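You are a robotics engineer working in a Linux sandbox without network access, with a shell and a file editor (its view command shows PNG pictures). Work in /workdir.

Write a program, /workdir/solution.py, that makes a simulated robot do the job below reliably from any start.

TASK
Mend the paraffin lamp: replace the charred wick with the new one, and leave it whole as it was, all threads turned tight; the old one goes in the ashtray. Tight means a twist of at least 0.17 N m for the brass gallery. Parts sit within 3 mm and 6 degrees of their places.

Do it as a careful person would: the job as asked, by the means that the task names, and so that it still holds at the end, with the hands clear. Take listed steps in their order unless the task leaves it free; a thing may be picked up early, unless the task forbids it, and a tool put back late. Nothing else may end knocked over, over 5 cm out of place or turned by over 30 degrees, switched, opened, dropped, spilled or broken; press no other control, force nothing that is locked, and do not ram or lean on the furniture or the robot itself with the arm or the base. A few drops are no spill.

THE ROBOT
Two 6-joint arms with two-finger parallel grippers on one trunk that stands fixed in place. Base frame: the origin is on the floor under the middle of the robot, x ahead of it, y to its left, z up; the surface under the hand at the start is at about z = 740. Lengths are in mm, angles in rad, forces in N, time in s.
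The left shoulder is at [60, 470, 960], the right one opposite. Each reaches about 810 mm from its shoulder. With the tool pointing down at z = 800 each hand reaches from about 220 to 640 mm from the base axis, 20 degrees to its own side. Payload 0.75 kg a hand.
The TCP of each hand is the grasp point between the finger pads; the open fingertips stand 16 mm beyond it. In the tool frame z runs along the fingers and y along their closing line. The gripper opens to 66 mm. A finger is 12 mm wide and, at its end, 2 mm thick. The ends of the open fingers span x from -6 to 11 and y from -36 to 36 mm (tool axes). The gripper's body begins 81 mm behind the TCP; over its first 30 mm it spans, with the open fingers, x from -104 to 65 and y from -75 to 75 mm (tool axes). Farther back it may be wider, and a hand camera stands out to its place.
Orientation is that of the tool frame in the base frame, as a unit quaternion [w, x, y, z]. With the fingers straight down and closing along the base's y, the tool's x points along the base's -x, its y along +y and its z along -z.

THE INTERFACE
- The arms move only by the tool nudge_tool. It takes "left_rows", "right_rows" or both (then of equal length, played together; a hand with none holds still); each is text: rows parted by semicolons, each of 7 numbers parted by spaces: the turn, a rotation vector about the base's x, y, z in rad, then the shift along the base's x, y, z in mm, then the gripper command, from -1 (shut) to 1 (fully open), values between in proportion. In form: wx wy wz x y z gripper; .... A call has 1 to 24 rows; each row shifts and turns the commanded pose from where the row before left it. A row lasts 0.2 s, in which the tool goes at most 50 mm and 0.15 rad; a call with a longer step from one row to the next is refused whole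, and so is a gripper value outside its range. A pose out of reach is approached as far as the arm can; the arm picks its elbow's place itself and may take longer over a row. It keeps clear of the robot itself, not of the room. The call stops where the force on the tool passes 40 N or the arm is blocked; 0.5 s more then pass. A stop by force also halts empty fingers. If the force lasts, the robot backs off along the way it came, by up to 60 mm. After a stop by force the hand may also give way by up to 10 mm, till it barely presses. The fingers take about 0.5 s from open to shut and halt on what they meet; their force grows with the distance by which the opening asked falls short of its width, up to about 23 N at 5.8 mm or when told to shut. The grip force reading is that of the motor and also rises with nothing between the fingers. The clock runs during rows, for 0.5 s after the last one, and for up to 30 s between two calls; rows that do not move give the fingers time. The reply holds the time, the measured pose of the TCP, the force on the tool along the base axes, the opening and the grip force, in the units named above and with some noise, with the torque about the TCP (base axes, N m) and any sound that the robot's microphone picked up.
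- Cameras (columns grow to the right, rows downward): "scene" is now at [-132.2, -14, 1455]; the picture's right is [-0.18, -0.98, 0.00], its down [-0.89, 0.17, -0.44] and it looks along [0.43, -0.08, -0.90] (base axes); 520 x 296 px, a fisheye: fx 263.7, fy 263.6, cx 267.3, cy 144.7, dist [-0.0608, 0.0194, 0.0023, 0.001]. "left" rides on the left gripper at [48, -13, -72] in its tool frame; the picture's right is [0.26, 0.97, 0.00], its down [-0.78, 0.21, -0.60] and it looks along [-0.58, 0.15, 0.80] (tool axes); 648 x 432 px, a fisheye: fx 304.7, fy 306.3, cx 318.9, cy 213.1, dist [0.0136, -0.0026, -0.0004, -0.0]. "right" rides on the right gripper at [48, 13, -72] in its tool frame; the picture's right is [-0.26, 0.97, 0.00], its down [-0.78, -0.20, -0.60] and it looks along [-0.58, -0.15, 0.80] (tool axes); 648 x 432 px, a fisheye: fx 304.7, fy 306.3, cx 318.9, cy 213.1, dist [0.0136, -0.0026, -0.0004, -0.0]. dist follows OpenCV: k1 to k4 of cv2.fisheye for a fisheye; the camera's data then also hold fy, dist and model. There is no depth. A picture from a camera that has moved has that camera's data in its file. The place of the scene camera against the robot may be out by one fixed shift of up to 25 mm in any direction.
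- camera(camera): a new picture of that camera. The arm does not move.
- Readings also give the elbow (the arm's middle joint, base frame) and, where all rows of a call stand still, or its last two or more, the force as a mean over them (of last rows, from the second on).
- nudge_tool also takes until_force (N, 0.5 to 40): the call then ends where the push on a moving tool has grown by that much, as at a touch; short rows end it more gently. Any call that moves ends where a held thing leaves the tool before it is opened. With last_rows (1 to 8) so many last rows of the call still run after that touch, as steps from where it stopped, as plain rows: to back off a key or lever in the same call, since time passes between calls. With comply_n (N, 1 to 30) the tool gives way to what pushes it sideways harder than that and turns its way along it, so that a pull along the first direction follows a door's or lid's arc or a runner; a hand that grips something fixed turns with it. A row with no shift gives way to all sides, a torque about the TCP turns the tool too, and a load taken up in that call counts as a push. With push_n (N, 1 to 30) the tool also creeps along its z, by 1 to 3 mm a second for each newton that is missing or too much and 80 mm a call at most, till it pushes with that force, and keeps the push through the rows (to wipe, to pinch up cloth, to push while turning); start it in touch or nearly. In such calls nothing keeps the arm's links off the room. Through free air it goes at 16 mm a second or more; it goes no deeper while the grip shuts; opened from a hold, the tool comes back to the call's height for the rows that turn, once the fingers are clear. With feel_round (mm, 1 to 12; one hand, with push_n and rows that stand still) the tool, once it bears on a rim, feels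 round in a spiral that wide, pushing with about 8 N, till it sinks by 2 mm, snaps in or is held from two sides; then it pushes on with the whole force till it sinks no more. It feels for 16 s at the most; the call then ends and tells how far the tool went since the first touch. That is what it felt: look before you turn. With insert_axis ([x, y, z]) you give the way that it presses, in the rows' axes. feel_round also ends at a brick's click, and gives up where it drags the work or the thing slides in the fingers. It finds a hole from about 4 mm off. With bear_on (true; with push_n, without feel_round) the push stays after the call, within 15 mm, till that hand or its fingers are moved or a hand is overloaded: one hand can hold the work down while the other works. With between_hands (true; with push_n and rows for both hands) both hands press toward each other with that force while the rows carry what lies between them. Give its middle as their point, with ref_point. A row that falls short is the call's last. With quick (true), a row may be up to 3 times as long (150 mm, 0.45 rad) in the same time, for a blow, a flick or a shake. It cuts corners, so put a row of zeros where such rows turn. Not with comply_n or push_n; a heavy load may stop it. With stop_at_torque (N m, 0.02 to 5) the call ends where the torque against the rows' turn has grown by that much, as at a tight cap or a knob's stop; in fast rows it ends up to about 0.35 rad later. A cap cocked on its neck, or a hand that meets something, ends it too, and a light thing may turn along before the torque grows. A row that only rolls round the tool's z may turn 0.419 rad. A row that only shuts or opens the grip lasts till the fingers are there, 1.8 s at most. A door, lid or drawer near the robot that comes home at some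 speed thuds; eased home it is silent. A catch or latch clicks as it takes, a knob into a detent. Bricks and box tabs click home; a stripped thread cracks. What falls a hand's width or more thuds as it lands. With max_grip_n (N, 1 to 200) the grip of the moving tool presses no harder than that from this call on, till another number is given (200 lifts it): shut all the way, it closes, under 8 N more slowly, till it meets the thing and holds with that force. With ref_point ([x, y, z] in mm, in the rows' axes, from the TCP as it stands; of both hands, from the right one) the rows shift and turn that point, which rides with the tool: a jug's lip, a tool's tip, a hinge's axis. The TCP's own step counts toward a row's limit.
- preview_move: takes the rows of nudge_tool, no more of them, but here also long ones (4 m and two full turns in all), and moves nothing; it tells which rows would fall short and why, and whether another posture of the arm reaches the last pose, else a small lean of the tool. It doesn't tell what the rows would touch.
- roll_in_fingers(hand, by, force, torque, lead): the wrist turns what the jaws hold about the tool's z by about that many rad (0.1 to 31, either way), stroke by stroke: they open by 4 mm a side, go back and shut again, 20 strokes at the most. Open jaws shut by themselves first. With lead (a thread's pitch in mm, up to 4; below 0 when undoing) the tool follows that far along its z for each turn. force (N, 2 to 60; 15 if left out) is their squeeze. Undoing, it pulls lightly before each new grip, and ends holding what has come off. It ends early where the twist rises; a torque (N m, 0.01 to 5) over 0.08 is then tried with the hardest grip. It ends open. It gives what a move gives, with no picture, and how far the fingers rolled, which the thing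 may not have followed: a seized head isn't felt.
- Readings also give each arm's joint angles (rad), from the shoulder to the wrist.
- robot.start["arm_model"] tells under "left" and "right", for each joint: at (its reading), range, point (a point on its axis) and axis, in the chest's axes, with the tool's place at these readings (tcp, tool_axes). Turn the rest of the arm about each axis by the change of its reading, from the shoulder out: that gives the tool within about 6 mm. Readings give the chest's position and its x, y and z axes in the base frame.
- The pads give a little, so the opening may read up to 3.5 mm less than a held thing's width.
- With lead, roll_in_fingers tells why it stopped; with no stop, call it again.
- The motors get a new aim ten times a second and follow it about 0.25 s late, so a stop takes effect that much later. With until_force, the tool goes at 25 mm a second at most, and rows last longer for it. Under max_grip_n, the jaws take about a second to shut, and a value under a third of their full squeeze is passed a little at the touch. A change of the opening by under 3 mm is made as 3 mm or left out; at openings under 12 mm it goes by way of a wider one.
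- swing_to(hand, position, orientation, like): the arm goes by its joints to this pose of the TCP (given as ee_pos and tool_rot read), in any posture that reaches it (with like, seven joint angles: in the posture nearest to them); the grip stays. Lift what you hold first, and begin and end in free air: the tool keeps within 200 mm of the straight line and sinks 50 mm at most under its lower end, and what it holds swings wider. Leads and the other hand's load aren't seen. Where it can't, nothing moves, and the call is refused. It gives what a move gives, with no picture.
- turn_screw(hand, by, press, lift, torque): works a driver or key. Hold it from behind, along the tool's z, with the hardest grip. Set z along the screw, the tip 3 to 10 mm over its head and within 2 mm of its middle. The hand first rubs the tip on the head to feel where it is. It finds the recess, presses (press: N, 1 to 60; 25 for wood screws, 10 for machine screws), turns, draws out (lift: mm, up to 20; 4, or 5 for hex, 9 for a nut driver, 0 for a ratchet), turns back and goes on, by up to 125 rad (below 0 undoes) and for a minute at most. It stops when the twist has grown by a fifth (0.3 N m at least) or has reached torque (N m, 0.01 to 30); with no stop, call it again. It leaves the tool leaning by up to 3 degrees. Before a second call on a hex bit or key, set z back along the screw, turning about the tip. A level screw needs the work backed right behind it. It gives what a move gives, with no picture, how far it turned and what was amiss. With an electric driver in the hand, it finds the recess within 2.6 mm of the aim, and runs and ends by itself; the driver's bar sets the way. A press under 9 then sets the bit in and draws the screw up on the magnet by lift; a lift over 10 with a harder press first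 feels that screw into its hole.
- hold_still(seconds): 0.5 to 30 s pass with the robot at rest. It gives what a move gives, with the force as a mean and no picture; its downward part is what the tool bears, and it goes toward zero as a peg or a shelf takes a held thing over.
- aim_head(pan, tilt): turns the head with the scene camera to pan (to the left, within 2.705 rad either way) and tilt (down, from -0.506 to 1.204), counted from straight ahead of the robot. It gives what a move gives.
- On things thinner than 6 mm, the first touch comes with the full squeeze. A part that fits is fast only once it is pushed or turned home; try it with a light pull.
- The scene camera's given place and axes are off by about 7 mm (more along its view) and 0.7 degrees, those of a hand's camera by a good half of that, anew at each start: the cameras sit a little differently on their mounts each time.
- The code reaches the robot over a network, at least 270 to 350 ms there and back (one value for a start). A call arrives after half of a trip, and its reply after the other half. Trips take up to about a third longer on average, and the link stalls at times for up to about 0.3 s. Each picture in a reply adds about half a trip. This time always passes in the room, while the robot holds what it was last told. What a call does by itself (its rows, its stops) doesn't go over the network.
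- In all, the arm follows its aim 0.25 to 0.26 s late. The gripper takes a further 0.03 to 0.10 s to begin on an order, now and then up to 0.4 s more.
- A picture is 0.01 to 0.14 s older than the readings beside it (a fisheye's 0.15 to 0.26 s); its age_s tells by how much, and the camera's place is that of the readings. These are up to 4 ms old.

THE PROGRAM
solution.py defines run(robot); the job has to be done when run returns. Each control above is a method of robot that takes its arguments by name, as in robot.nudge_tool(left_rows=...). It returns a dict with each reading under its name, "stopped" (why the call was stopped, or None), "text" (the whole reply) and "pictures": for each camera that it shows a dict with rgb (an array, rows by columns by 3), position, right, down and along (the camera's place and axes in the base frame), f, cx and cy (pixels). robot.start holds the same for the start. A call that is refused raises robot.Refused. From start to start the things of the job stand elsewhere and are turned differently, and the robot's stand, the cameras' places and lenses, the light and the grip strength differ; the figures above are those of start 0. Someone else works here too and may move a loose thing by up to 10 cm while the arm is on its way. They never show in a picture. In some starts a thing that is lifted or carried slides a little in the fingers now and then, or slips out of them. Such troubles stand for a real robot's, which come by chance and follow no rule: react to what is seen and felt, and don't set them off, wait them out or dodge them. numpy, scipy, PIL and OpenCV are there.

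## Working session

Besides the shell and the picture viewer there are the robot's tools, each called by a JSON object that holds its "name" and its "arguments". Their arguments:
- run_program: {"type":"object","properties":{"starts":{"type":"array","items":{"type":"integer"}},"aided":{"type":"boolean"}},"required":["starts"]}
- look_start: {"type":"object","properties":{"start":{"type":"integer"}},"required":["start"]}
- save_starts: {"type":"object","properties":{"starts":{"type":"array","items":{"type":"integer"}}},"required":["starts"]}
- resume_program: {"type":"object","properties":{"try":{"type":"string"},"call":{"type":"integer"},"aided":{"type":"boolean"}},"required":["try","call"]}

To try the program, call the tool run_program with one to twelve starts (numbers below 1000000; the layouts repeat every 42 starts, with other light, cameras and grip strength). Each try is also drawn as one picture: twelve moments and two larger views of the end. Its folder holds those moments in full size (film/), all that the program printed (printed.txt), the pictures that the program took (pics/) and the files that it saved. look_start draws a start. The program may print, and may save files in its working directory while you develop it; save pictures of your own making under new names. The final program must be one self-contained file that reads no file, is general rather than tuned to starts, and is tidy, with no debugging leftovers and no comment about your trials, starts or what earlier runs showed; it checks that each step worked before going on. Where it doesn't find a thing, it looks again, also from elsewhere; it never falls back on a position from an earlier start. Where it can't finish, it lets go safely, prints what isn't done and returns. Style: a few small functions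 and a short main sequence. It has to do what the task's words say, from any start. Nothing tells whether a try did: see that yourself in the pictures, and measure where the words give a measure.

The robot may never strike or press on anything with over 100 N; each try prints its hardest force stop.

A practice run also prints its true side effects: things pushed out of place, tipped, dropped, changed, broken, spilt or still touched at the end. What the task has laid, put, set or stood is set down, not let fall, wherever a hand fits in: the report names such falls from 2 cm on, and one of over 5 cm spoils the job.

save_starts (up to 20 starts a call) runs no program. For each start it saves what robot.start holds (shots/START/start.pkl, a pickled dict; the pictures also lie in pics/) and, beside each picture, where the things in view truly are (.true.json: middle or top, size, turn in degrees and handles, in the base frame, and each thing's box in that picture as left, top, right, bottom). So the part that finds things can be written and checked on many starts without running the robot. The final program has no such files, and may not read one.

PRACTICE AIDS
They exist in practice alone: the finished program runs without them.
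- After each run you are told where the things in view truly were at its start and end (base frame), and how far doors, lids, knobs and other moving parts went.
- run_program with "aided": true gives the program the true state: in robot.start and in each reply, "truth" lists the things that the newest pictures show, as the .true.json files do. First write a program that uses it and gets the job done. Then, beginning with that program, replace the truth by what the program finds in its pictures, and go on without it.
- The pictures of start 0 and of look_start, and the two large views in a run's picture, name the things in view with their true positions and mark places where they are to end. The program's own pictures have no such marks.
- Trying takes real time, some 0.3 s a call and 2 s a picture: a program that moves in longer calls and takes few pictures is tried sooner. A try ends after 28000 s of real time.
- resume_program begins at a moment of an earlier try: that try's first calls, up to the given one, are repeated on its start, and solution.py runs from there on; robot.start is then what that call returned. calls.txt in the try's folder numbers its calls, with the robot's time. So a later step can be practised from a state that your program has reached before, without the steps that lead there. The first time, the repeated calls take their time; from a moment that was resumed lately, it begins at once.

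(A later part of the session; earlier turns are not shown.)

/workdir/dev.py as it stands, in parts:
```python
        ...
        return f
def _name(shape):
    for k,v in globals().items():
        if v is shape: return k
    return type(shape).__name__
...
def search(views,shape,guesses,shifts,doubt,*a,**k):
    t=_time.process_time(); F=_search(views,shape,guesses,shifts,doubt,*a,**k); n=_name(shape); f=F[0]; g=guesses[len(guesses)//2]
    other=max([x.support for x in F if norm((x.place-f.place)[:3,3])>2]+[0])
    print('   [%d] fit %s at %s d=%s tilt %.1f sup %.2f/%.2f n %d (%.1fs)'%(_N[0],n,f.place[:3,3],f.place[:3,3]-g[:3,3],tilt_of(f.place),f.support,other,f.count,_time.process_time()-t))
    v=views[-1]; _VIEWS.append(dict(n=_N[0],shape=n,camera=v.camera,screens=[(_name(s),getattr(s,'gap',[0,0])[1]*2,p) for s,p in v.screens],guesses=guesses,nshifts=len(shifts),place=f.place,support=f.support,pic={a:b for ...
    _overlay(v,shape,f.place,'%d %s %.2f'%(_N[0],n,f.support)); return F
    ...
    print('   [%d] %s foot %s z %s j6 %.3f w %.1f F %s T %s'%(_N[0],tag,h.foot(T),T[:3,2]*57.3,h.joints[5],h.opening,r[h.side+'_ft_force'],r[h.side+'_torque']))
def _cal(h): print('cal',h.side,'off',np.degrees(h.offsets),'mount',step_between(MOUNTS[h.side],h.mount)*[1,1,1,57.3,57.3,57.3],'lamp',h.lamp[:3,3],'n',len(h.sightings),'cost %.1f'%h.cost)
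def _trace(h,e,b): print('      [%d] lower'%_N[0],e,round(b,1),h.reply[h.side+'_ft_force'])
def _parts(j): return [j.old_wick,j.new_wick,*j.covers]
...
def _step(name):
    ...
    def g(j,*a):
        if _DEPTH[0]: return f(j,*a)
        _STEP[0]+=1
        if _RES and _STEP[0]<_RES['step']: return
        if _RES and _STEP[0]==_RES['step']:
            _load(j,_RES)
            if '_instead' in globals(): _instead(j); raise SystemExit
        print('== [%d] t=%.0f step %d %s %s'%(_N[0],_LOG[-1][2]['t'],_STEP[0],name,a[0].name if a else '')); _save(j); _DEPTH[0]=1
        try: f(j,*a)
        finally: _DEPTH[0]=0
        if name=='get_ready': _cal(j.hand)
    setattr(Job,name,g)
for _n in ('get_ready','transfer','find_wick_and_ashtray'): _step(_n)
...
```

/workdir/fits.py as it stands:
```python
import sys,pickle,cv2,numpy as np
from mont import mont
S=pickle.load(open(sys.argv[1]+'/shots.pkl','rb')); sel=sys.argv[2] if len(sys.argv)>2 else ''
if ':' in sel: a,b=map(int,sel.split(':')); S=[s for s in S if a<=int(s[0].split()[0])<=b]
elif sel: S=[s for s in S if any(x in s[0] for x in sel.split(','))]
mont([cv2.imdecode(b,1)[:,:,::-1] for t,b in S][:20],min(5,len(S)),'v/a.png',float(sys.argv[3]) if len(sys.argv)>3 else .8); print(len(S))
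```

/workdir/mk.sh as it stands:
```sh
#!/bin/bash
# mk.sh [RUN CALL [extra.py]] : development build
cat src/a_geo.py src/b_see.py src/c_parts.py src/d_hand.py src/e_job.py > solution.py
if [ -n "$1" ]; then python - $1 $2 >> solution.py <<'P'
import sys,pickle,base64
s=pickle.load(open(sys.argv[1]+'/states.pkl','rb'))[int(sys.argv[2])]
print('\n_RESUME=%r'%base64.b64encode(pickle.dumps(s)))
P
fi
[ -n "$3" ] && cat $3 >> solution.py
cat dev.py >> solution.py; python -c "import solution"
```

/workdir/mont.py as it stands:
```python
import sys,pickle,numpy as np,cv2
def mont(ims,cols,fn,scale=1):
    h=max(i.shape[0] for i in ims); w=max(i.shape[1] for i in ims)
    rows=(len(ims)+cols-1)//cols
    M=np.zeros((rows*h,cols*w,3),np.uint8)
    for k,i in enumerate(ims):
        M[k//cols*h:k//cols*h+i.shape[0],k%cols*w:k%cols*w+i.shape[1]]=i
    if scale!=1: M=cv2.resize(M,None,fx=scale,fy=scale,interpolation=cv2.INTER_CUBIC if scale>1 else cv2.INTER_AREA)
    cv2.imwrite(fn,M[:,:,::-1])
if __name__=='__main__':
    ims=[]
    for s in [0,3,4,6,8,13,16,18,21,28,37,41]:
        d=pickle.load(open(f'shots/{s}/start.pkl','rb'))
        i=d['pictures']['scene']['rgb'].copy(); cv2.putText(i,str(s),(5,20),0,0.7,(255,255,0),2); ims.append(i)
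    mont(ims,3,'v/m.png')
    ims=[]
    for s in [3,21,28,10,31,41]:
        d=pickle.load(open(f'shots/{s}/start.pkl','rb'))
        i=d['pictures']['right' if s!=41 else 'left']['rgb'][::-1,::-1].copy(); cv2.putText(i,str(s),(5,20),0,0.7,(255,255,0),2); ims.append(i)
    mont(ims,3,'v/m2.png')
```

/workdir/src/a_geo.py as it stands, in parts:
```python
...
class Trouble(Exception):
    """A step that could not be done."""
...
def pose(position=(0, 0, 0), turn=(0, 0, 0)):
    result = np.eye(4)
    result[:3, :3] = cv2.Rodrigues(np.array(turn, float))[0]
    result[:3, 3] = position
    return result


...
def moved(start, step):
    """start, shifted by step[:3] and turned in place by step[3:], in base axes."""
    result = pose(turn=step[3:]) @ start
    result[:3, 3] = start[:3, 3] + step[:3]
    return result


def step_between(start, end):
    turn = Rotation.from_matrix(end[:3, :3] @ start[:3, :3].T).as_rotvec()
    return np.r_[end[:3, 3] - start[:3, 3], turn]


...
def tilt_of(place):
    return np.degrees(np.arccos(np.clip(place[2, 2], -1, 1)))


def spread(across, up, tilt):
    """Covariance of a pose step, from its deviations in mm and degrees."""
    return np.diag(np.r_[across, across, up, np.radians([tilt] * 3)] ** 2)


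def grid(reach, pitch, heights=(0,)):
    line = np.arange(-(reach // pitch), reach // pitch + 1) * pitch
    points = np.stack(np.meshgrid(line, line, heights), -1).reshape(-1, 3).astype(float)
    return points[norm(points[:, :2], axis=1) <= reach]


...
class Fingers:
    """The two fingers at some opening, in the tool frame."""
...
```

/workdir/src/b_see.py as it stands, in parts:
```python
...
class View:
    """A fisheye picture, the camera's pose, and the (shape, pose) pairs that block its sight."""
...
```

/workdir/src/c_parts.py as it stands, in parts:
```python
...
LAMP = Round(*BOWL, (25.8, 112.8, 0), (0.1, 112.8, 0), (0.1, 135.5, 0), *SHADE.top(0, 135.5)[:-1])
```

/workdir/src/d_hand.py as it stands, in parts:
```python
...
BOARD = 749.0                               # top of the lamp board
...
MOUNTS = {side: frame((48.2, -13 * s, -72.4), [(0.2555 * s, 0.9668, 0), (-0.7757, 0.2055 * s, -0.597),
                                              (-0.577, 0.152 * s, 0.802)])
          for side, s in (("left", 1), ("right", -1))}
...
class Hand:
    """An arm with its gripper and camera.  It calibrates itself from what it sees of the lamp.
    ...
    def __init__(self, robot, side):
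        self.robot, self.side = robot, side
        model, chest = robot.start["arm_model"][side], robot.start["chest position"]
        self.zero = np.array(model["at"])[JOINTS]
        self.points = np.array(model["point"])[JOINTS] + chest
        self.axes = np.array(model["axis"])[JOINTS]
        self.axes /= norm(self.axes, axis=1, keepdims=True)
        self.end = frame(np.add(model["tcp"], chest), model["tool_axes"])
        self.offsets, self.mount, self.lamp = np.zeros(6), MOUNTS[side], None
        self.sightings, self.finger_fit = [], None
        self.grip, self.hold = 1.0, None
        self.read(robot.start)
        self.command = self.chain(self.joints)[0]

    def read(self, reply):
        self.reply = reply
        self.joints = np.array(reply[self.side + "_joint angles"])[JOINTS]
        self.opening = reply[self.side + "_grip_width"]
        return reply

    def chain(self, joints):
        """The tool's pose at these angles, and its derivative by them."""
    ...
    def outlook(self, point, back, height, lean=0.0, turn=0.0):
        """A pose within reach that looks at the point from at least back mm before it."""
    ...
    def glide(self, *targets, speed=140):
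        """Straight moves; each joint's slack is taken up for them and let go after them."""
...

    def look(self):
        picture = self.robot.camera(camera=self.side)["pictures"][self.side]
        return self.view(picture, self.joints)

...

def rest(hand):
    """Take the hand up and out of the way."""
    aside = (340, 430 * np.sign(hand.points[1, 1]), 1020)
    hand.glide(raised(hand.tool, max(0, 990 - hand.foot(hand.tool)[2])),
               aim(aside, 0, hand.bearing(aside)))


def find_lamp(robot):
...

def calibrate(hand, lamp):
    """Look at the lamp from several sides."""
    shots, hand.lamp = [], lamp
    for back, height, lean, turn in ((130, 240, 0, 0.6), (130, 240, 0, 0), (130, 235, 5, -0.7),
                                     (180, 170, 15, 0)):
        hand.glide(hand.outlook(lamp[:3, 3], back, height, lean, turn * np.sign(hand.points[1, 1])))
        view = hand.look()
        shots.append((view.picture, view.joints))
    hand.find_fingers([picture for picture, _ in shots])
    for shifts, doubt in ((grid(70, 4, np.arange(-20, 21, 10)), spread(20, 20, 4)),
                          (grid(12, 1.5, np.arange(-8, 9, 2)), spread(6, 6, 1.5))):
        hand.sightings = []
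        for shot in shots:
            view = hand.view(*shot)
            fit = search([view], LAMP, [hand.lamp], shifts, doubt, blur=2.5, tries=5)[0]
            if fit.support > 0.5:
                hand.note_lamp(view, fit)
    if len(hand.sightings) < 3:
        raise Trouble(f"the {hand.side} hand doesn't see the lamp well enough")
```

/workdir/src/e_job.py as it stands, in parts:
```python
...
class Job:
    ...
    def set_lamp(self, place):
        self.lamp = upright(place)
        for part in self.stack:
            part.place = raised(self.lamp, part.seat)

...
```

{"name": "run_program", "arguments": {"starts": [0], "aided": true}}

```text
start 0: the program crashed; ended at 28 s after 13 calls; force stops 0; side effects: none; picture: runs/015_start0/film.png
truly, at the start (base frame, mm): wick middle [300.0, 82.0, 769.0], turned 95.0 degrees; glass chimney middle [420.0, 130.0, 903.0], turned -90.0 degrees; opal shade middle [420.0, 130.0, 915.0], turned -90.0 degrees; brass gallery middle [420.0, 130.0, 843.0], turned -90.0 degrees; dish top [330.0, -130.0, 753.0], turned -90.0 degrees; ashtray middle [330.0, -130.0, 758.0], turned -90.0 degrees; lamp font middle [420.0, 130.0, 795.0], turned -90.0 degrees; lamp board middle [400.0, 130.0, 756.0], turned -90.0 degrees
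truly, at the end (base frame, mm): wick middle [300.0, 82.0, 769.0], turned 95.0 degrees; burner cone middle [420.0, 130.0, 854.0], turned -90.0 degrees; glass chimney middle [420.0, 130.0, 903.0], turned -90.0 degrees; opal shade middle [420.0, 130.0, 915.0], turned -90.0 degrees; brass gallery middle [420.0, 130.0, 843.0], turned -90.0 degrees; dish top [330.0, -130.0, 753.0], turned -90.0 degrees; lamp font middle [420.0, 130.0, 795.0], turned -90.0 degrees; lamp board middle [400.0, 130.0, 756.0], turned -90.0 degrees; ashtray middle [330.0, -130.0, 758.0], turned -90.0 degrees
 915.0] yaw -90.0 tilt 0 foot 885.0
      [1] truth brass gallery [420.0, 130.0, 843.0] yaw -90.0 tilt 0 foot 825.0
      [1] truth lamp font [420.0, 130.0, 795.0] yaw -90.0 tilt 0 foot 749.0
      [1] truth lamp board [400.0, 130.0, 756.0] yaw -90.0 tilt 0 foot 740.0
      [1] truth ashtray [330.0, -130.0, 758.0] yaw -90.0 tilt 0 foot 749.0
   [5] fit LAMP at [443.6 140.6 739. ] d=[ -6.4  40.6 -10. ] tilt 0.3 sup 0.71/0.61 n 188 (1.7s)
      [6] truth lamp leaflet [702.0, 14.0, 873.0] yaw -95.0 tilt 0 foot 740.0
   [13] fit Fingers at [ 1.  -2.5 -5.9] d=[ 1.  -2.5 -5.9] tilt 0.3 sup 0.93/0.00 n 424 (1.2s)
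   [13] fit LAMP at [437.3 120.9 751.3] d=[ -6.3 -19.6   2.3] tilt 1.6 sup 0.38/0.38 n 498 (1.4s)
   [13] fit LAMP at [424.1 127.3 756.2] d=[-19.5 -13.2   7.2] tilt 1.0 sup 0.40/0.33 n 510 (1.4s)
   [13] fit LAMP at [420.8 138.5 748.2] d=[-22.7  -2.   -0.8] tilt 0.9 sup 0.36/0.36 n 551 (1.4s)
   [13] fit LAMP at [421.6 120.2 755.4] d=[-21.9 -20.4   6.4] tilt 2.7 sup 0.46/0.35 n 572 (1.4s)
   [13] fit LAMP at [443.5 124.4 740.4] d=[ -0.1 -16.2  -8.6] tilt 1.1 sup 0.14/0.13 n 553 (1.0s)
   [13] fit LAMP at [435.4 129.9 754.8] d=[ -8.1 -10.7   5.8] tilt 0.4 sup 0.26/0.25 n 578 (0.9s)
   [13] fit LAMP at [432.4 138.3 743.4] d=[-11.2  -2.3  -5.6] tilt 1.0 sup 0.26/0.26 n 584 (1.1s)
   [13] fit LAMP at [442.5 129.5 749.4] d=[ -1.  -11.1   0.4] tilt 0.8 sup 0.19/0.18 n 640 (0.9s)
Traceback (most recent call last):
  File "solution.py", line 1006, in run
    try: _run(r)
         ~~~~^^^
  File "solution.py", line 905, in run
    job.get_ready()
    ~~~~~~~~~~~~~^^
  File "solution.py", line 986, in g
    try: f(j,*a)
         ~^^^^^^
  File "solution.py", line 655, in get_ready
    calibrate(self.hand, find_lamp(self.robot))
    ~~~~~~~~~^^^^^^^^^^^^^^^^^^^^^^^^^^^^^^^^^^
  File "solution.py", line 600, in calibrate
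    raise Trouble(f"the {hand.side} hand doesn't see the lamp well enough")
<run_path>.Trouble: the left hand doesn't see the lamp well enough
CRASH
Traceback (most recent call last):
  File "solution.py", line 1010, in run
    print('real time %.0f cpu %.0f sim %.0f'%(_time.time()-t0,_time.process_time(),_LOG[-1][2]['t']))
                                                                                   ~~~~~~~~~~~^^^^^
KeyError: 't'
```

```bash
cd /workdir; python fits.py runs/015_start0; cat old/src1/c_parts.py
```

```text
BOWL = [(0, 0, 0), (60, 0, 0), (60, 6, 0), (25, 14, 0), (35, 18, 0), (42, 22.3, 0), (48.7, 26.7, 0),
        (51.4, 30.6, 0), (54.4, 36.6, 0), (54.3, 45.5, 0), (51.6, 52, 0), (47.8, 58.6, 0),
        (43.5, 61.8, 0), (34.8, 65.4, 0), (25.4, 67.6, 1)]
SHADE_OUT = [(60, 0, 0), (59.3, 2.5, 1), (57.4, 7.2, 1), (50.7, 21.8, 0), (40.3, 31, 0), (23.6, 43.7, 1),
             (23.6, 60.7, 1), (18.4, 60.7, 1)]
LAMP = Round(*BOWL, (25.7, 112.4, 0), (0.1, 112.4, 0), (0.1, 135.5, 0),
             *[(r, z + 135.5, e) for r, z, e in SHADE_OUT], (18.4, 150, 0), (0, 150, 0))
SHADE = Round(*SHADE_OUT, (18.4, 44, 0), (38, 28, 0), (48, 20, 0), (57, 0, 0))
CHIMNEY = Round((21.5, 0, 1), (21.5, 14, 0), (24.4, 23, 0), (27.3, 33, 0), (27.7, 41, 0), (23.5, 53, 0),
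                (19, 64, 0), (17, 73.5, 0), (23, 73.5, 0), (23.2, 77.4, 1), (17, 77.5, 1), (16.6, 110.3, 1),
                (14.3, 110.3, 1), (0, 60, 0), clear=True)
FONT = Round(*BOWL, (25.7, 76.2, 1), (25.7, 112.8, 1), (23.8, 112.8, 1), (23.8, 100, 0), (0, 100, 0))


GALLERY = Round((25.8, 0, 1), (25.8, 36.6, 1), (23.7, 36.6, 1), (23, 22.6, 1), (17.1, 22.8, 1), (18.5, 20.5, 0), (21.4, 19, 0), (21.3, 0, 1))
CONE = Round((19.3, 0, 1), (19.3, 2.4, 1), (16.1, 2.4, 1), (16.2, 16.6, 0), (11.2, 27.1, 1), (8.1, 27.1, 1), (14, 16, 0), (14, 0, 0))
NECK = [*BOWL, (26, 75.2, 1), (19.7, 75.2, 1), (19.7, 92, 1)]
BARE = Round(*NECK, (8, 92, 1), (8, 70, 0), (0, 70, 0))
CONED = Round(*NECK[:-1], *[(r, z + 92, e) for r, z, e in CONE.profile[1:6]], (8, 100, 0), (0, 100, 0))
WICK = Round((0, 0, 0), (7, 0, 1), (7, 21, 1), (12.5, 21, 1), (12.5, 29, 1), (7, 29, 1), (7, 41, 1), (0, 41, 0))Traceback (most recent call last):
  File "/workdir/fits.py", line 3, in <module>
    S=pickle.load(open(sys.argv[1]+'/shots.pkl','rb')); sel=sys.argv[2] if len(sys.argv)>2 else ''
                  ~~~~^^^^^^^^^^^^^^^^^^^^^^^^^^^^^^^
FileNotFoundError: [Errno 2] No such file or directory: 'runs/015_start0/shots.pkl'
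```

View /workdir/v/a.png

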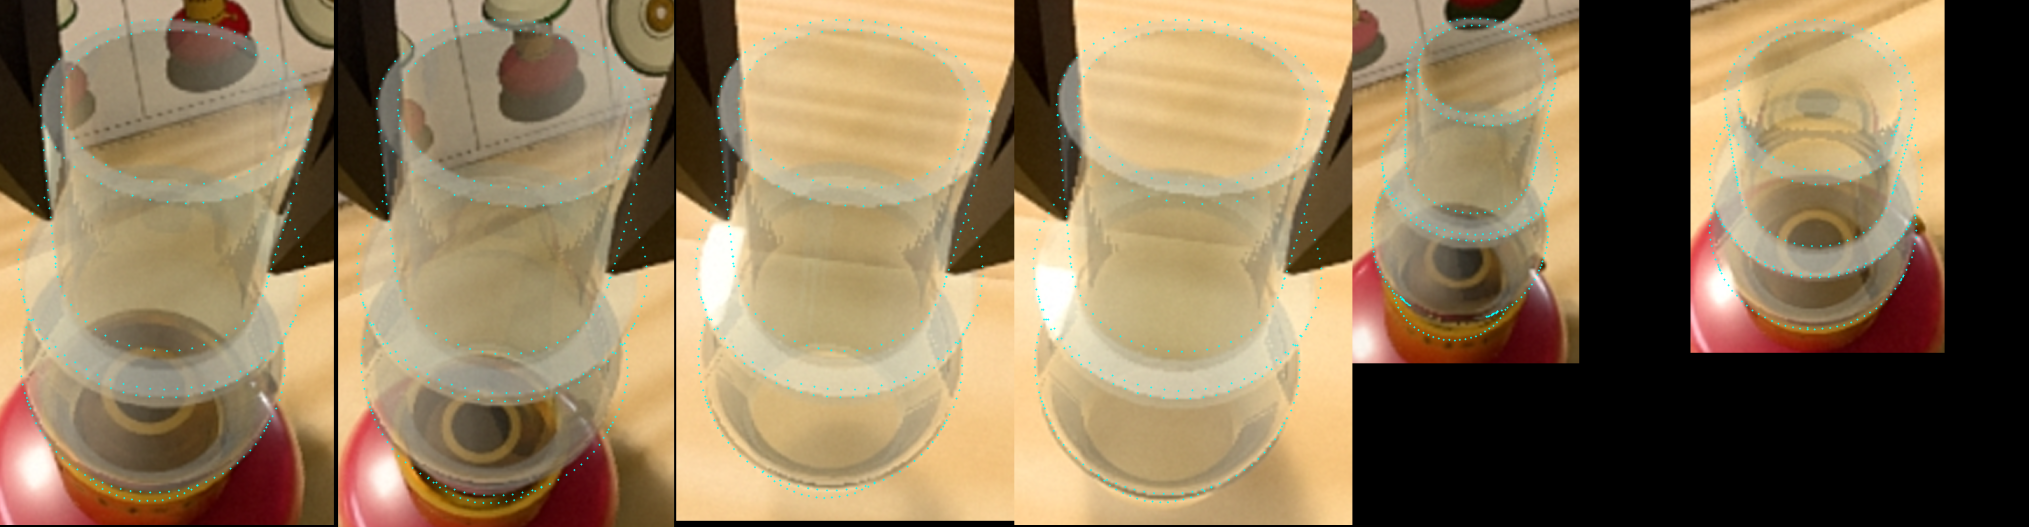

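```bash
cd /workdir; python - <<'E'
s=open('dev.py').read()
s=s.replace("_LOG[-1][2]['t']","_now()").replace("def _name(shape):","def _now(): return [r['t'] for _,_,r in _LOG if 't' in r][-1]\ndef _name(shape):")
open('dev.py','w').write(s)
s=open('fits.py').read()
E
ls runs/015_start0/pics runs/008_start0/pics | head -60; cat runs/015_start0/calls.txt; head -30 runs/008_start0/printed.txt; diff <(sed -n '/^def search/,/^def find_blue/p' src/b_see.py) <(sed -n '/^def search/,$p' old/src1/b_see.py)
```

```text
runs/008_start0/pics:
000_left.json
000_left.png
000_right.json
000_right.png
000_scene.json
000_scene.png
008_scene.json
008_scene.png
011_right.json
011_right.png
013_right.json
013_right.png
016_right.json
016_right.png
018_right.json
018_right.png
026_left.json
026_left.png
028_left.json
028_left.png
031_left.json
031_left.png
033_left.json
033_left.png
042_left.json
042_left.png
049_left.json
049_left.png
055_left.json
055_left.png
091_left.json
091_left.png
093_left.json
093_left.png
096_left.json
096_left.png
102_left.json
102_left.png
104_left.json
104_left.png
109_left.json
109_left.png
114_left.json
114_left.png
116_left.json
116_left.png
119_left.json
119_left.png
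122_left.json
122_left.png
125_left.json
125_left.png
127_left.json
127_left.png

runs/015_start0/pics:
000_left.json
000_left.png
000_right.json
1 4.5 s nudge_tool
2 5.6 s swing_to
3 9.1 s nudge_tool
4 10.6 s aim_head
5 10.9 s camera
6 16.3 s nudge_tool
7 16.7 s camera
8 19.9 s nudge_tool
9 20.3 s camera
10 23.7 s nudge_tool
11 24.1 s camera
12 27.5 s nudge_tool
13 27.9 s camera
   [6] fit LAMP at [442.72 140.28 739.1 ] d=[-7.28 40.28 -9.9 ] tilt 0.2 sup 0.72 n 187 (1.5s)
   [14] fit Fingers at [-6.32 -3.95  2.28] d=[-6.32 -3.95  2.28] tilt 0.2 sup 0.85 n 424 (1.8s)
   [14] fit LAMP at [427.98 137.03 756.12] d=[-14.73  -3.25   7.12] tilt 1.9 sup 0.67 n 480 (1.1s)
   [14] fit LAMP at [418.74 130.26 748.45] d=[-1.25  2.17 -0.26] tilt 0.1 sup 0.71 n 519 (1.2s)
   [14] fit LAMP at [418.82 133.3  746.61] d=[ 0.2   1.85 -1.81] tilt 0.3 sup 0.63 n 451 (1.0s)
   [14] fit LAMP at [417.54 135.23 750.09] d=[-0.45  1.91  2.33] tilt 0.3 sup 0.62 n 522 (1.4s)
cal right off [-0.55  0.49 -0.84  1.48  1.74 -0.99] mount [ 6.2   4.13 -2.42  0.05  0.1   0.13] lamp [416.94 132.84 748.09] n 4
   [25] fit Fingers at [ 1.02 -2.49 -5.89] d=[ 1.02 -2.49 -5.89] tilt 0.4 sup 0.93 n 424 (1.3s)
   [25] fit LAMP at [439.55 121.41 752.35] d=[ -3.17 -18.87   3.35] tilt 2.8 sup 0.44 n 495 (2.0s)
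   [25] fit LAMP at [436.35 127.59 751.17] d=[ -6.37 -12.69   2.17] tilt 4.2 sup 0.61 n 507 (1.9s)
   [25] fit LAMP at [416.07 132.74 745.71] d=[-0.54  3.56 -2.79] tilt 0.9 sup 0.80 n 553 (1.5s)
   [25] fit LAMP at [418.81 127.94 749.58] d=[ 0.55 -0.71  1.16] tilt 0.3 sup 0.82 n 553 (1.8s)
cal left off [-1.86  0.11 -0.27  3.9   2.64  0.67] mount [-1.03  2.14  5.89 -0.28  0.01 -0.02] lamp [416.27 130.06 748.7 ] n 3
[27]  left tip [372.18 173.42 976.8 ] z [ 0.19 -0.17 -0.97] w 66.1 gf 0.0 F [-1.0, 0.5, -1.2] T [0.07, -0.03, 0.0]
0 [ 1.98 -0.88  0.68] [-1.09  0.51 -2.84] [-0.72  0.98  0.15] [ 0.61 -0.29  1.84]
   [32] fit SHADE at [414.94 130.58 883.84] d=[-1.33  0.51 -0.36] tilt 0.1 sup 0.67 n 568 (0.5s)
1 [ 0.99 -2.12 -2.79] [0.41 1.17 0.09] [-0.63 -1.58  0.4 ] [0.98 1.9  1.08]
   [37] fit SHADE at [415.2  129.79 884.14] d=[-1.06 -0.28 -0.06] tilt 0.0 sup 0.68 n 518 (0.5s)
2 [-0.49  0.28  2.33] [-0.32 -0.41 -1.  ] [ 0.43 -0.05 -1.83] [-0.14 -1.36  0.55]
   [42] fit SHADE at [415.13 129.68 884.23] d=[-1.13 -0.38  0.03] tilt 0.1 sup 0.67 n 578 (0.5s)
3 [-1.45 -0.48 -1.19] [-0.17 -0.71  1.53] [-1.34  0.42 -0.91] [ 0.21 -0.05  1.48]
4 [-0.52 -0.83  1.08] [0.13 0.68 0.98] [-1.39  0.02 -1.18] [ 1.15 -1.66  1.4 ]
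5 [ 1.56  1.13 -3.29] [ 0.7   1.11 -0.02] [-1.07 -1.62  3.3 ] [-0.51  0.99 -1.67]
6 [ 0.04 -0.98  1.27] [-0.67  0.53 -1.06] [ 1.45 -2.02  3.65] [-3.14  1.78 -4.44]
7 [ 2.67 -1.27 -1.72] [-0.26  0.73  0.83] [-0.81  0.15  0.83] [-1.    0.58  1.07]
[70] down left tip [417.04 130.85 930.59] z [ 0.19 -0.17 -0.97] w 66.1 gf 0.1 F [5.2, -3.9, -0.7] T [0.09, 0.1, -0.1]
   [71] fit SHADE at [414.52 129.6  883.69] d=[-1.75 -0.46 -0.51] tilt 0.0 sup 0.67 n 750 (0.6s)
[72] shut left tip [417.04 130.85 930.59] z [ 0.19 -0.17 -0.97] w 46.2 gf 23.6 F [2.2, -2.5, -0.8] T [0.02, -0.11, -0.06]
   [73] fit SHADE at [416.08 131.24 883.76] d=[-0.19  1.17 -0.44] tilt 0.4 sup 0.62 n 713 (0.6s)
[15.98 -0.57 60.51] [-0.26  0.01 -0.97]
1,3c1,3
< def search(views, shape, guesses, shifts, doubt, blur=1.5, tries=3):
<     """Fits from the likeliest of these shifts of the guesses, the best one first."""
<     scores = np.zeros((len(guesses), len(shifts)))
---
> def search(views, shape, guess, shifts, doubt, blur=1.5, tries=4):
>     """The best fit from among the likeliest of these shifts of the guess."""
>     scores = np.zeros(len(shifts))
5,14c5,16
<     for view, cell, k in product(views, range(cells.max() + 1), range(len(guesses))):
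<         maps, near = view.edge_maps(blur, shape.glass), shifts[cells == cell]
<         points, onward = view.outline(shape, pose(near.mean(0)) @ guesses[k], 4.0)
<         seen = view.shows(points)
<         offsets = (near - near.mean(0))[:, None]
<         pixels, normals = view.normals(points[seen] + offsets, onward[seen] + offsets)
<         column, row = np.moveaxis(np.clip(pixels + 0.5, 0, view.size - 1).astype(int), -1, 0)
<         turn = np.round(np.arctan2(normals[..., 1], normals[..., 0]) * 8 / np.pi).astype(int)
<         scores[k, cells == cell] += (maps[turn % len(maps), row, column].sum(1)
<                                      / max(seen.sum(), 0.7 * len(seen), 1))
---
>     for view in views:
>         maps = view.edge_maps(blur)
>         for cell in range(cells.max() + 1):
>             near = shifts[cells == cell]
>             points, onward = view.outline(shape, pose(near.mean(0)) @ guess, 4.0)
>             seen = view.shows(points)
>             offsets = (near - near.mean(0))[:, None]
>             pixels, normals = view.normals(points[seen] + offsets, onward[seen] + offsets)
>             column, row = np.moveaxis(np.clip(pixels + 0.5, 0, view.size - 1).astype(int), -1, 0)
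>             turn = np.round(np.arctan2(normals[..., 1], normals[..., 0]) * 8 / np.pi).astype(int)
>             scores[cells == cell] += (maps[turn % 8, row, column].sum(1)
>                                       / max(seen.sum(), 0.7 * len(seen), 1))
16c18
<     apart = 2.5 * blur * norm(guesses[0][:3, 3] - views[0].camera[:3, 3]) / views[0].focal[0]
---
>     apart = 2.5 * blur * norm(guess[:3, 3] - views[0].camera[:3, 3]) / views[0].focal[0]
18,21c20,24
<         k, best = np.unravel_index(scores.argmax(), scores.shape)
<         fits.append(Fit(views, shape, pose(shifts[best]) @ guesses[k], doubt, 2 * blur))
<         scores[k, norm(shifts - shifts[best], axis=1) < apart] = -np.inf
<     return sorted(fits, key=lambda fit: -fit.support)
---
>         best = shifts[scores.argmax()]
>         start = pose(best) @ guess
>         fits.append(Fit(views, shape, start, doubt, window=2 * blur))
>         scores[norm(shifts - best, axis=1) < apart] = -np.inf
>     return max(fits, key=lambda fit: fit.support)
24d26
< def find_blue(view, near, reach):
```

```bash
cd /workdir; cat > t20.py <<'E'
import json,cv2,time,numpy as np,glob
for f in ('a_geo','b_see','c_parts','d_hand'): exec(open(f'src/{f}.py').read())
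np.set_printoptions(precision=1,suppress=True)
def load(f):
    p=json.load(open(f)); p['rgb']=cv2.imread(f[:-5]+'.png')[:,:,::-1].copy(); return p
M={'left':[-1.18,2.24,5.74,-0.23,0.17,0.01],'right':[6.2,4.13,-2.42,0.05,0.1,0.13]}
fs=sorted(glob.glob('runs/015_start0/pics/0*_left.json'))[1:]+[f'runs/008_start0/pics/{n}.json' for n in '011_right 013_right 016_right 018_right 026_left 028_left 031_left 033_left'.split()]
lamp=pose((443,140,749))
for f in fs:
    p=load(f); side='left' if 'left' in f else 'right'
    tool=View(p).camera@inv(MOUNTS[side]); v=View(p,tool@moved(MOUNTS[side],np.array(M[side])/[1,1,1,57.3,57.3,57.3]),[(Fingers(66),tool)])
    t=time.process_time(); mid=np.array([0,0,LAMP.height*.7])
    G=[lamp@pose(mid,np.radians([a,b,0]))@pose(-mid) for a,b in product((-4,0,4),repeat=2)]
    F=search([v],LAMP,G,grid(60,5,(-12,0,12)),spread(20,20,4),blur=4,tries=6)
    print(f[-20:],[round(x.support,2) for x in F],F[0].place[:3,3],round(tilt_of(F[0].place),1),round(time.process_time()-t,1))
E
python t20.py
```

```text
0/pics/010_left.json [np.float64(0.82), np.float64(0.81), np.float64(0.81), np.float64(0.81), np.float64(0.41), np.float64(0.3)] [438.5 122.1 756.4] 4.6 3.0
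0/pics/012_left.json [np.float64(0.8), np.float64(0.8), np.float64(0.8), np.float64(0.8), np.float64(0.8), np.float64(0.78)] [436.6 129.9 751. ] 4.6 2.9
0/pics/015_left.json [np.float64(0.77), np.float64(0.77), np.float64(0.77), np.float64(0.77), np.float64(0.38), np.float64(0.34)] [433.  139.  740.9] 4.7 2.9
0/pics/017_left.json [np.float64(0.81), np.float64(0.81), np.float64(0.8), np.float64(0.8), np.float64(0.39), np.float64(0.34)] [424.9 121.2 756.3] 4.3 3.3
/pics/011_right.json [np.float64(0.64), np.float64(0.64), np.float64(0.64), np.float64(0.64), np.float64(0.64), np.float64(0.64)] [428.2 137.3 756.8] 2.0 2.7
/pics/013_right.json [np.float64(0.68), np.float64(0.68), np.float64(0.68), np.float64(0.67), np.float64(0.67), np.float64(0.66)] [429.2 134.9 751.3] 1.8 2.9
/pics/016_right.json [np.float64(0.6), np.float64(0.6), np.float64(0.6), np.float64(0.6), np.float64(0.6), np.float64(0.6)] [430.2 134.  742.2] 1.9 2.8
/pics/018_right.json [np.float64(0.6), np.float64(0.59), np.float64(0.47), np.float64(0.44), np.float64(0.41), np.float64(0.38)] [423.8 137.4 752.5] 1.7 3.1
0/pics/026_left.json [np.float64(0.82), np.float64(0.82), np.float64(0.81), np.float64(0.81), np.float64(0.41), np.float64(0.33)] [438.4 122.2 756.5] 4.6 3.2
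0/pics/028_left.json [np.float64(0.79), np.float64(0.79), np.float64(0.79), np.float64(0.79), np.float64(0.78), np.float64(0.78)] [436.9 129.5 751.4] 4.6 2.9
0/pics/031_left.json [np.float64(0.76), np.float64(0.76), np.float64(0.76), np.float64(0.76), np.float64(0.37), np.float64(0.35)] [433.  139.2 740.8] 4.8 3.0
0/pics/033_left.json [np.float64(0.81), np.float64(0.81), np.float64(0.8), np.float64(0.8), np.float64(0.63), np.float64(0.34)] [425.  120.8 756.6] 4.3 3.0
```

```bash
cd /workdir; python - <<'E'
s=open('src/d_hand.py').read()
a=s.index('    def look(self):'); b=s.index('def rest(hand):')
s=s[:a]+'''    def picture(self):
        return self.robot.camera(camera=self.side)["pictures"][self.side]

    def view(self, picture, tool):
        return View(picture, tool @ self.mount, [(Fingers(self.opening), tool)])

    def look(self):
        return self.view(self.picture(), self.tool)


'''+s[b:]
a=s.index('def calibrate(')
s=s[:a]+'''def weight_of(doubt):
    return np.linalg.cholesky(inv(doubt)).T


def sight_fingers(hand, pictures):
    """The tool's pose as the camera sees it, from the open fingers, and the weight of that."""
    views = [View(picture, MOUNTS[hand.side]) for picture in pictures]
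    fit = search(views, Fingers(hand.opening), [pose()], grid(13, 1, np.arange(-13, 14, 1.5)),
                 spread(4, 4, 0.3), blur=2)[0]
    if fit.support < 0.5:
        raise Trouble(f"the {hand.side} camera doesn't show its fingers")
    doubt = inv(fit.information / len(views) + 1e-3 * np.eye(6)) + spread(0.2, 0.3, 0.1)
    return inv(MOUNTS[hand.side]) @ fit.place, weight_of(doubt)


def sight_landmark(view, shape, near):
    """The shape's pose as a camera of doubtful pose sees it, and the weight of that; or None."""
    middle = np.array([0, 0, 0.7 * shape.height])
    guesses = [near @ pose(middle, np.radians([a, b, 0])) @ pose(-middle)
               for a, b in product((-4.5, 0, 4.5), repeat=2)]
    fit = search([view], shape, guesses, grid(65, 5, (-12, 0, 12)), spread(20, 20, 4), 4, 6)[0]
    lever = fit.place[:3, 3] - view.camera[:3, 3]
    play = np.r_[np.c_[np.eye(3), np.cross(np.eye(3), lever).T], np.eye(6)[3:5]]
    doubt = inv(fit.information[:5, :5] + 1e-6 * np.eye(5)) + play @ spread(0.7, 0.7, 0.15) @ play.T
    return (inv(view.camera) @ fit.place, weight_of(doubt)) if fit.support > 0.48 else None


def misfit(values, hand, fingers, sightings):
    """How badly these joint offsets, camera shift and lamp position explain the sightings."""
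    offsets, shift, lamp = values[:6], values[6:12], values[12:]
    mount, first = moved(MOUNTS[hand.side], shift), sightings[0][0]
    drift = hand.chain(first + offsets)[0] - hand.chain(first)[0]
    errors = [offsets / np.radians([3, 1.5, 1.5, 4, 4, 2]), drift[:3, 3] / 6,
              shift[3:] / np.radians(0.3), [(lamp[2] - BOARD) / 2],
              fingers[1] @ step_between(pose(), mount @ fingers[0])]
    for joints, seen, weight in sightings:
        place = hand.chain(joints + offsets)[0] @ mount @ seen
        errors.append(weight @ np.r_[place[:3, 3] - lamp, -place[1, 2], place[0, 2]])
    return np.concatenate(errors)


def calibrate(hand, shape, lamp):
    """Work out the hand's joint offsets and camera mount from several looks at the lamp, which has
    this shape and stands at about this place; gives its true place."""
    shots = []
    for back, height, lean, turn in ((130, 240, 0, 0.6), (130, 240, 0, 0), (130, 235, 5, -0.7),
                                     (180, 170, 15, 0)):
        hand.glide(hand.outlook(lamp[:3, 3], back, height, lean, turn * np.sign(hand.points[1, 1])))
        shots.append((hand.picture(), hand.joints, hand.tool))
    fingers = sight_fingers(hand, [shot[0] for shot in shots])
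    hand.mount = inv(fingers[0])
    sightings = [(joints, *seen) for picture, joints, tool in shots
                 if (seen := sight_landmark(hand.view(picture, tool), shape, lamp))]
    if len(sightings) < 3:
        raise Trouble(f"the {hand.side} hand doesn't see the lamp well enough")
    start = np.r_[hand.offsets, step_between(MOUNTS[hand.side], hand.mount), lamp[:3, 3]]
    best = least_squares(misfit, start, x_scale="jac", loss="soft_l1", f_scale=2,
                         args=(hand, fingers, sightings))
    hand.offsets, hand.mount = best.x[:6], moved(MOUNTS[hand.side], best.x[6:12])
    _cal(hand, best, len(sightings))
    return pose(best.x[12:])


'''
s=s.replace('''        self.offsets, self.mount, self.lamp = np.zeros(6), MOUNTS[side], None
        self.sightings, self.finger_fit = [], None
''','''        self.offsets, self.mount = np.zeros(6), MOUNTS[side]
''')
open('src/d_hand.py','w').write(s)
s=open('src/e_job.py').read()
s=s.replace('''        calibrate(self.hand, find_lamp(self.robot))
        self.site = self.hand.lamp[:3, 3]
        self.set_lamp(self.hand.lamp)
''','''        self.set_lamp(calibrate(self.hand, LAMP, find_lamp(self.robot)))
        self.site = self.lamp[:3, 3]
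''')
open('src/e_job.py','w').write(s)
s=open('dev.py').read()
a=s.index('def _cal'); b=s.index('def _trace')
s=s[:a]+'''def _cal(h,b,n): print('cal',h.side,'off',np.degrees(h.offsets),'mount',b.x[6:12]*[1,1,1,57.3,57.3,57.3],'lamp',b.x[12:],'n',n,'cost %.1f'%b.cost)
_view=Hand.view
def _v(h,p,t):
    v=_view(h,p,t); v.picture=p; return v
Hand.view=_v
'''+s[b:]
s=s.replace("        if name=='get_ready': _cal(j.hand)\n","")
open('dev.py','w').write(s)
E
./mk.sh
```

```text
(no output)
```

{"name": "run_program", "arguments": {"starts": [0], "aided": true}}

```text
start 0: the program ran to its end; ended at 384 s after 228 calls; force stops 0; side effects: pl cone is still touched; picture: runs/016_start0/film.png
truly, at the start (base frame, mm): wick middle [300.0, 82.0, 769.0], turned 95.0 degrees; glass chimney middle [420.0, 130.0, 903.0], turned -90.0 degrees; opal shade middle [420.0, 130.0, 915.0], turned -90.0 degrees; brass gallery middle [420.0, 130.0, 843.0], turned -90.0 degrees; dish top [330.0, -130.0, 753.0], turned -90.0 degrees; ashtray middle [330.0, -130.0, 758.0], turned -90.0 degrees; lamp font middle [420.0, 130.0, 795.0], turned -90.0 degrees; lamp board middle [400.0, 130.0, 756.0], turned -90.0 degrees
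truly, at the end (base frame, mm): wick middle [419.0, 130.0, 841.0], turned 111.0 degrees; burner cone middle [420.0, 130.0, 860.0], turned -90.0 degrees; glass chimney middle [493.0, 463.0, 804.0], turned -47.0 degrees; opal shade middle [333.0, 454.0, 779.0], turned -50.0 degrees; brass gallery middle [327.0, 314.0, 767.0], turned 58.0 degrees; charred wick middle [324.0, -119.0, 773.0], turned -112.0 degrees; dish top [330.0, -130.0, 753.0], turned -90.0 degrees; lamp font middle [420.0, 130.0, 795.0], turned -90.0 degrees; lamp board middle [400.0, 130.0, 756.0], turned -90.0 degrees; ashtray middle [330.0, -130.0, 758.0], turned -90.0 degrees; lamp leaflet middle [702.0, 14.0, 873.0], turned -95.0 degrees
4.0
   [218] travel foot [413.8 129.4 875.5] z [  3.8  -3.5 -57.1] j6 -0.007 w 31.1 F [7.8, -8.5, -0.6] T [0.14, 0.07, 0.01]
   [219] fit CONE at [413.9 129.7 874.6] d=[ 0.   0.2 -0.9] tilt 0.8 sup 0.64/0.00 n 355 (0.3s)
   [219] sight_load foot [413.9 129.7 874.6] z [  3.8  -3.5 -57.1] j6 -0.007 w 31.1 F [7.8, -8.5, -0.6] T [0.14, 0.07, 0.01]
      hold [ 3.9  0.2 23.8] [ -5.5  -0.6 -57. ]
   [219] fit WITH_WICK at [412.6 131.  750. ] d=[ 0.6  0.6 -0.7] tilt 0.2 sup 0.66/0.27 n 383 (0.5s)
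      [220] truth burner cone [419.0, 130.0, 885.0] yaw -90.0 tilt 0 foot 871.0
      [220] lower [-0.2 -0.5 30.3] -0.4 [3.3, -4.3, 1.5]
      [221] truth burner cone [419.0, 130.0, 881.0] yaw -90.0 tilt 0 foot 868.0
      [221] lower [-0.2 -0.5 26.5] 1.9 [0.8, -0.4, 2.3]
      [222] truth burner cone [419.0, 130.0, 878.0] yaw -90.0 tilt 0 foot 864.0
      [222] lower [-0.1  0.  22.9] 4.3 [1.1, -2.1, 4.7]
      [223] truth burner cone [418.0, 131.0, 871.0] yaw -90.0 tilt 0 foot 857.0
      [223] lower [-0.8  0.7 16.7] 4.0 [1.8, -0.6, 3.4]
      [224] truth burner cone [419.0, 130.0, 866.0] yaw -90.0 tilt 0 foot 852.0
      [224] lower [-0.3  0.4 10.6] 4.0 [1.0, 0.4, 3.5]
      [225] truth burner cone [420.0, 130.0, 861.0] yaw -90.0 tilt 1 foot 847.0
      [225] lower [ 0.7 -0.   6. ] 5.3 [2.2, -2.2, 6.3]
      [226] truth wick [419.0, 130.0, 841.0] yaw 111.0 tilt 1 foot 820.0
      [226] truth burner cone [420.0, 130.0, 860.0] yaw -90.0 tilt 0 foot 847.0
      [226] lower [ 0.7 -0.   5.5] 8.4 [-0.8, 1.7, 9.2]
      [227] truth wick [419.0, 130.0, 841.0] yaw 111.0 tilt 2 foot 820.0
      [228] truth wick [419.0, 130.0, 841.0] yaw 111.0 tilt 3 foot 820.0
   [228] lower -> 5.5 foot [412.6 130.9 847.4] z [  4.3  -4.  -57. ] j6 -0.007 w 31.1 F [-6.2, 5.8, 2.7] T [0.04, -0.01, 0.03]
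Traceback (most recent call last):
  File "solution.py", line 1012, in run
    try: _run(r)
         ~~~~^^^
  File "solution.py", line 913, in run
    job.transfer(part, job.put_on)
    ~~~~~~~~~~~~^^^^^^^^^^^^^^^^^^
  File "solution.py", line 993, in g
    try: f(j,*a)
         ~^^^^^^
  File "solution.py", line 902, in transfer
    put(part)
    ~~~^^^^^^
  File "solution.py", line 1001, in g
    r=f(s,*a,**k); h=getattr(s,'hand',s); _state(h,name+(' -> %.1f'%r if isinstance(r,float) else ''))
  File "solution.py", line 865, in put_on
    raise Trouble(f"the {part.name} stuck {height:.0f} mm over its seat")
<run_path>.Trouble: the cone stuck 5 mm over its seat
CRASH
real time 453 cpu 30 sim 384
```

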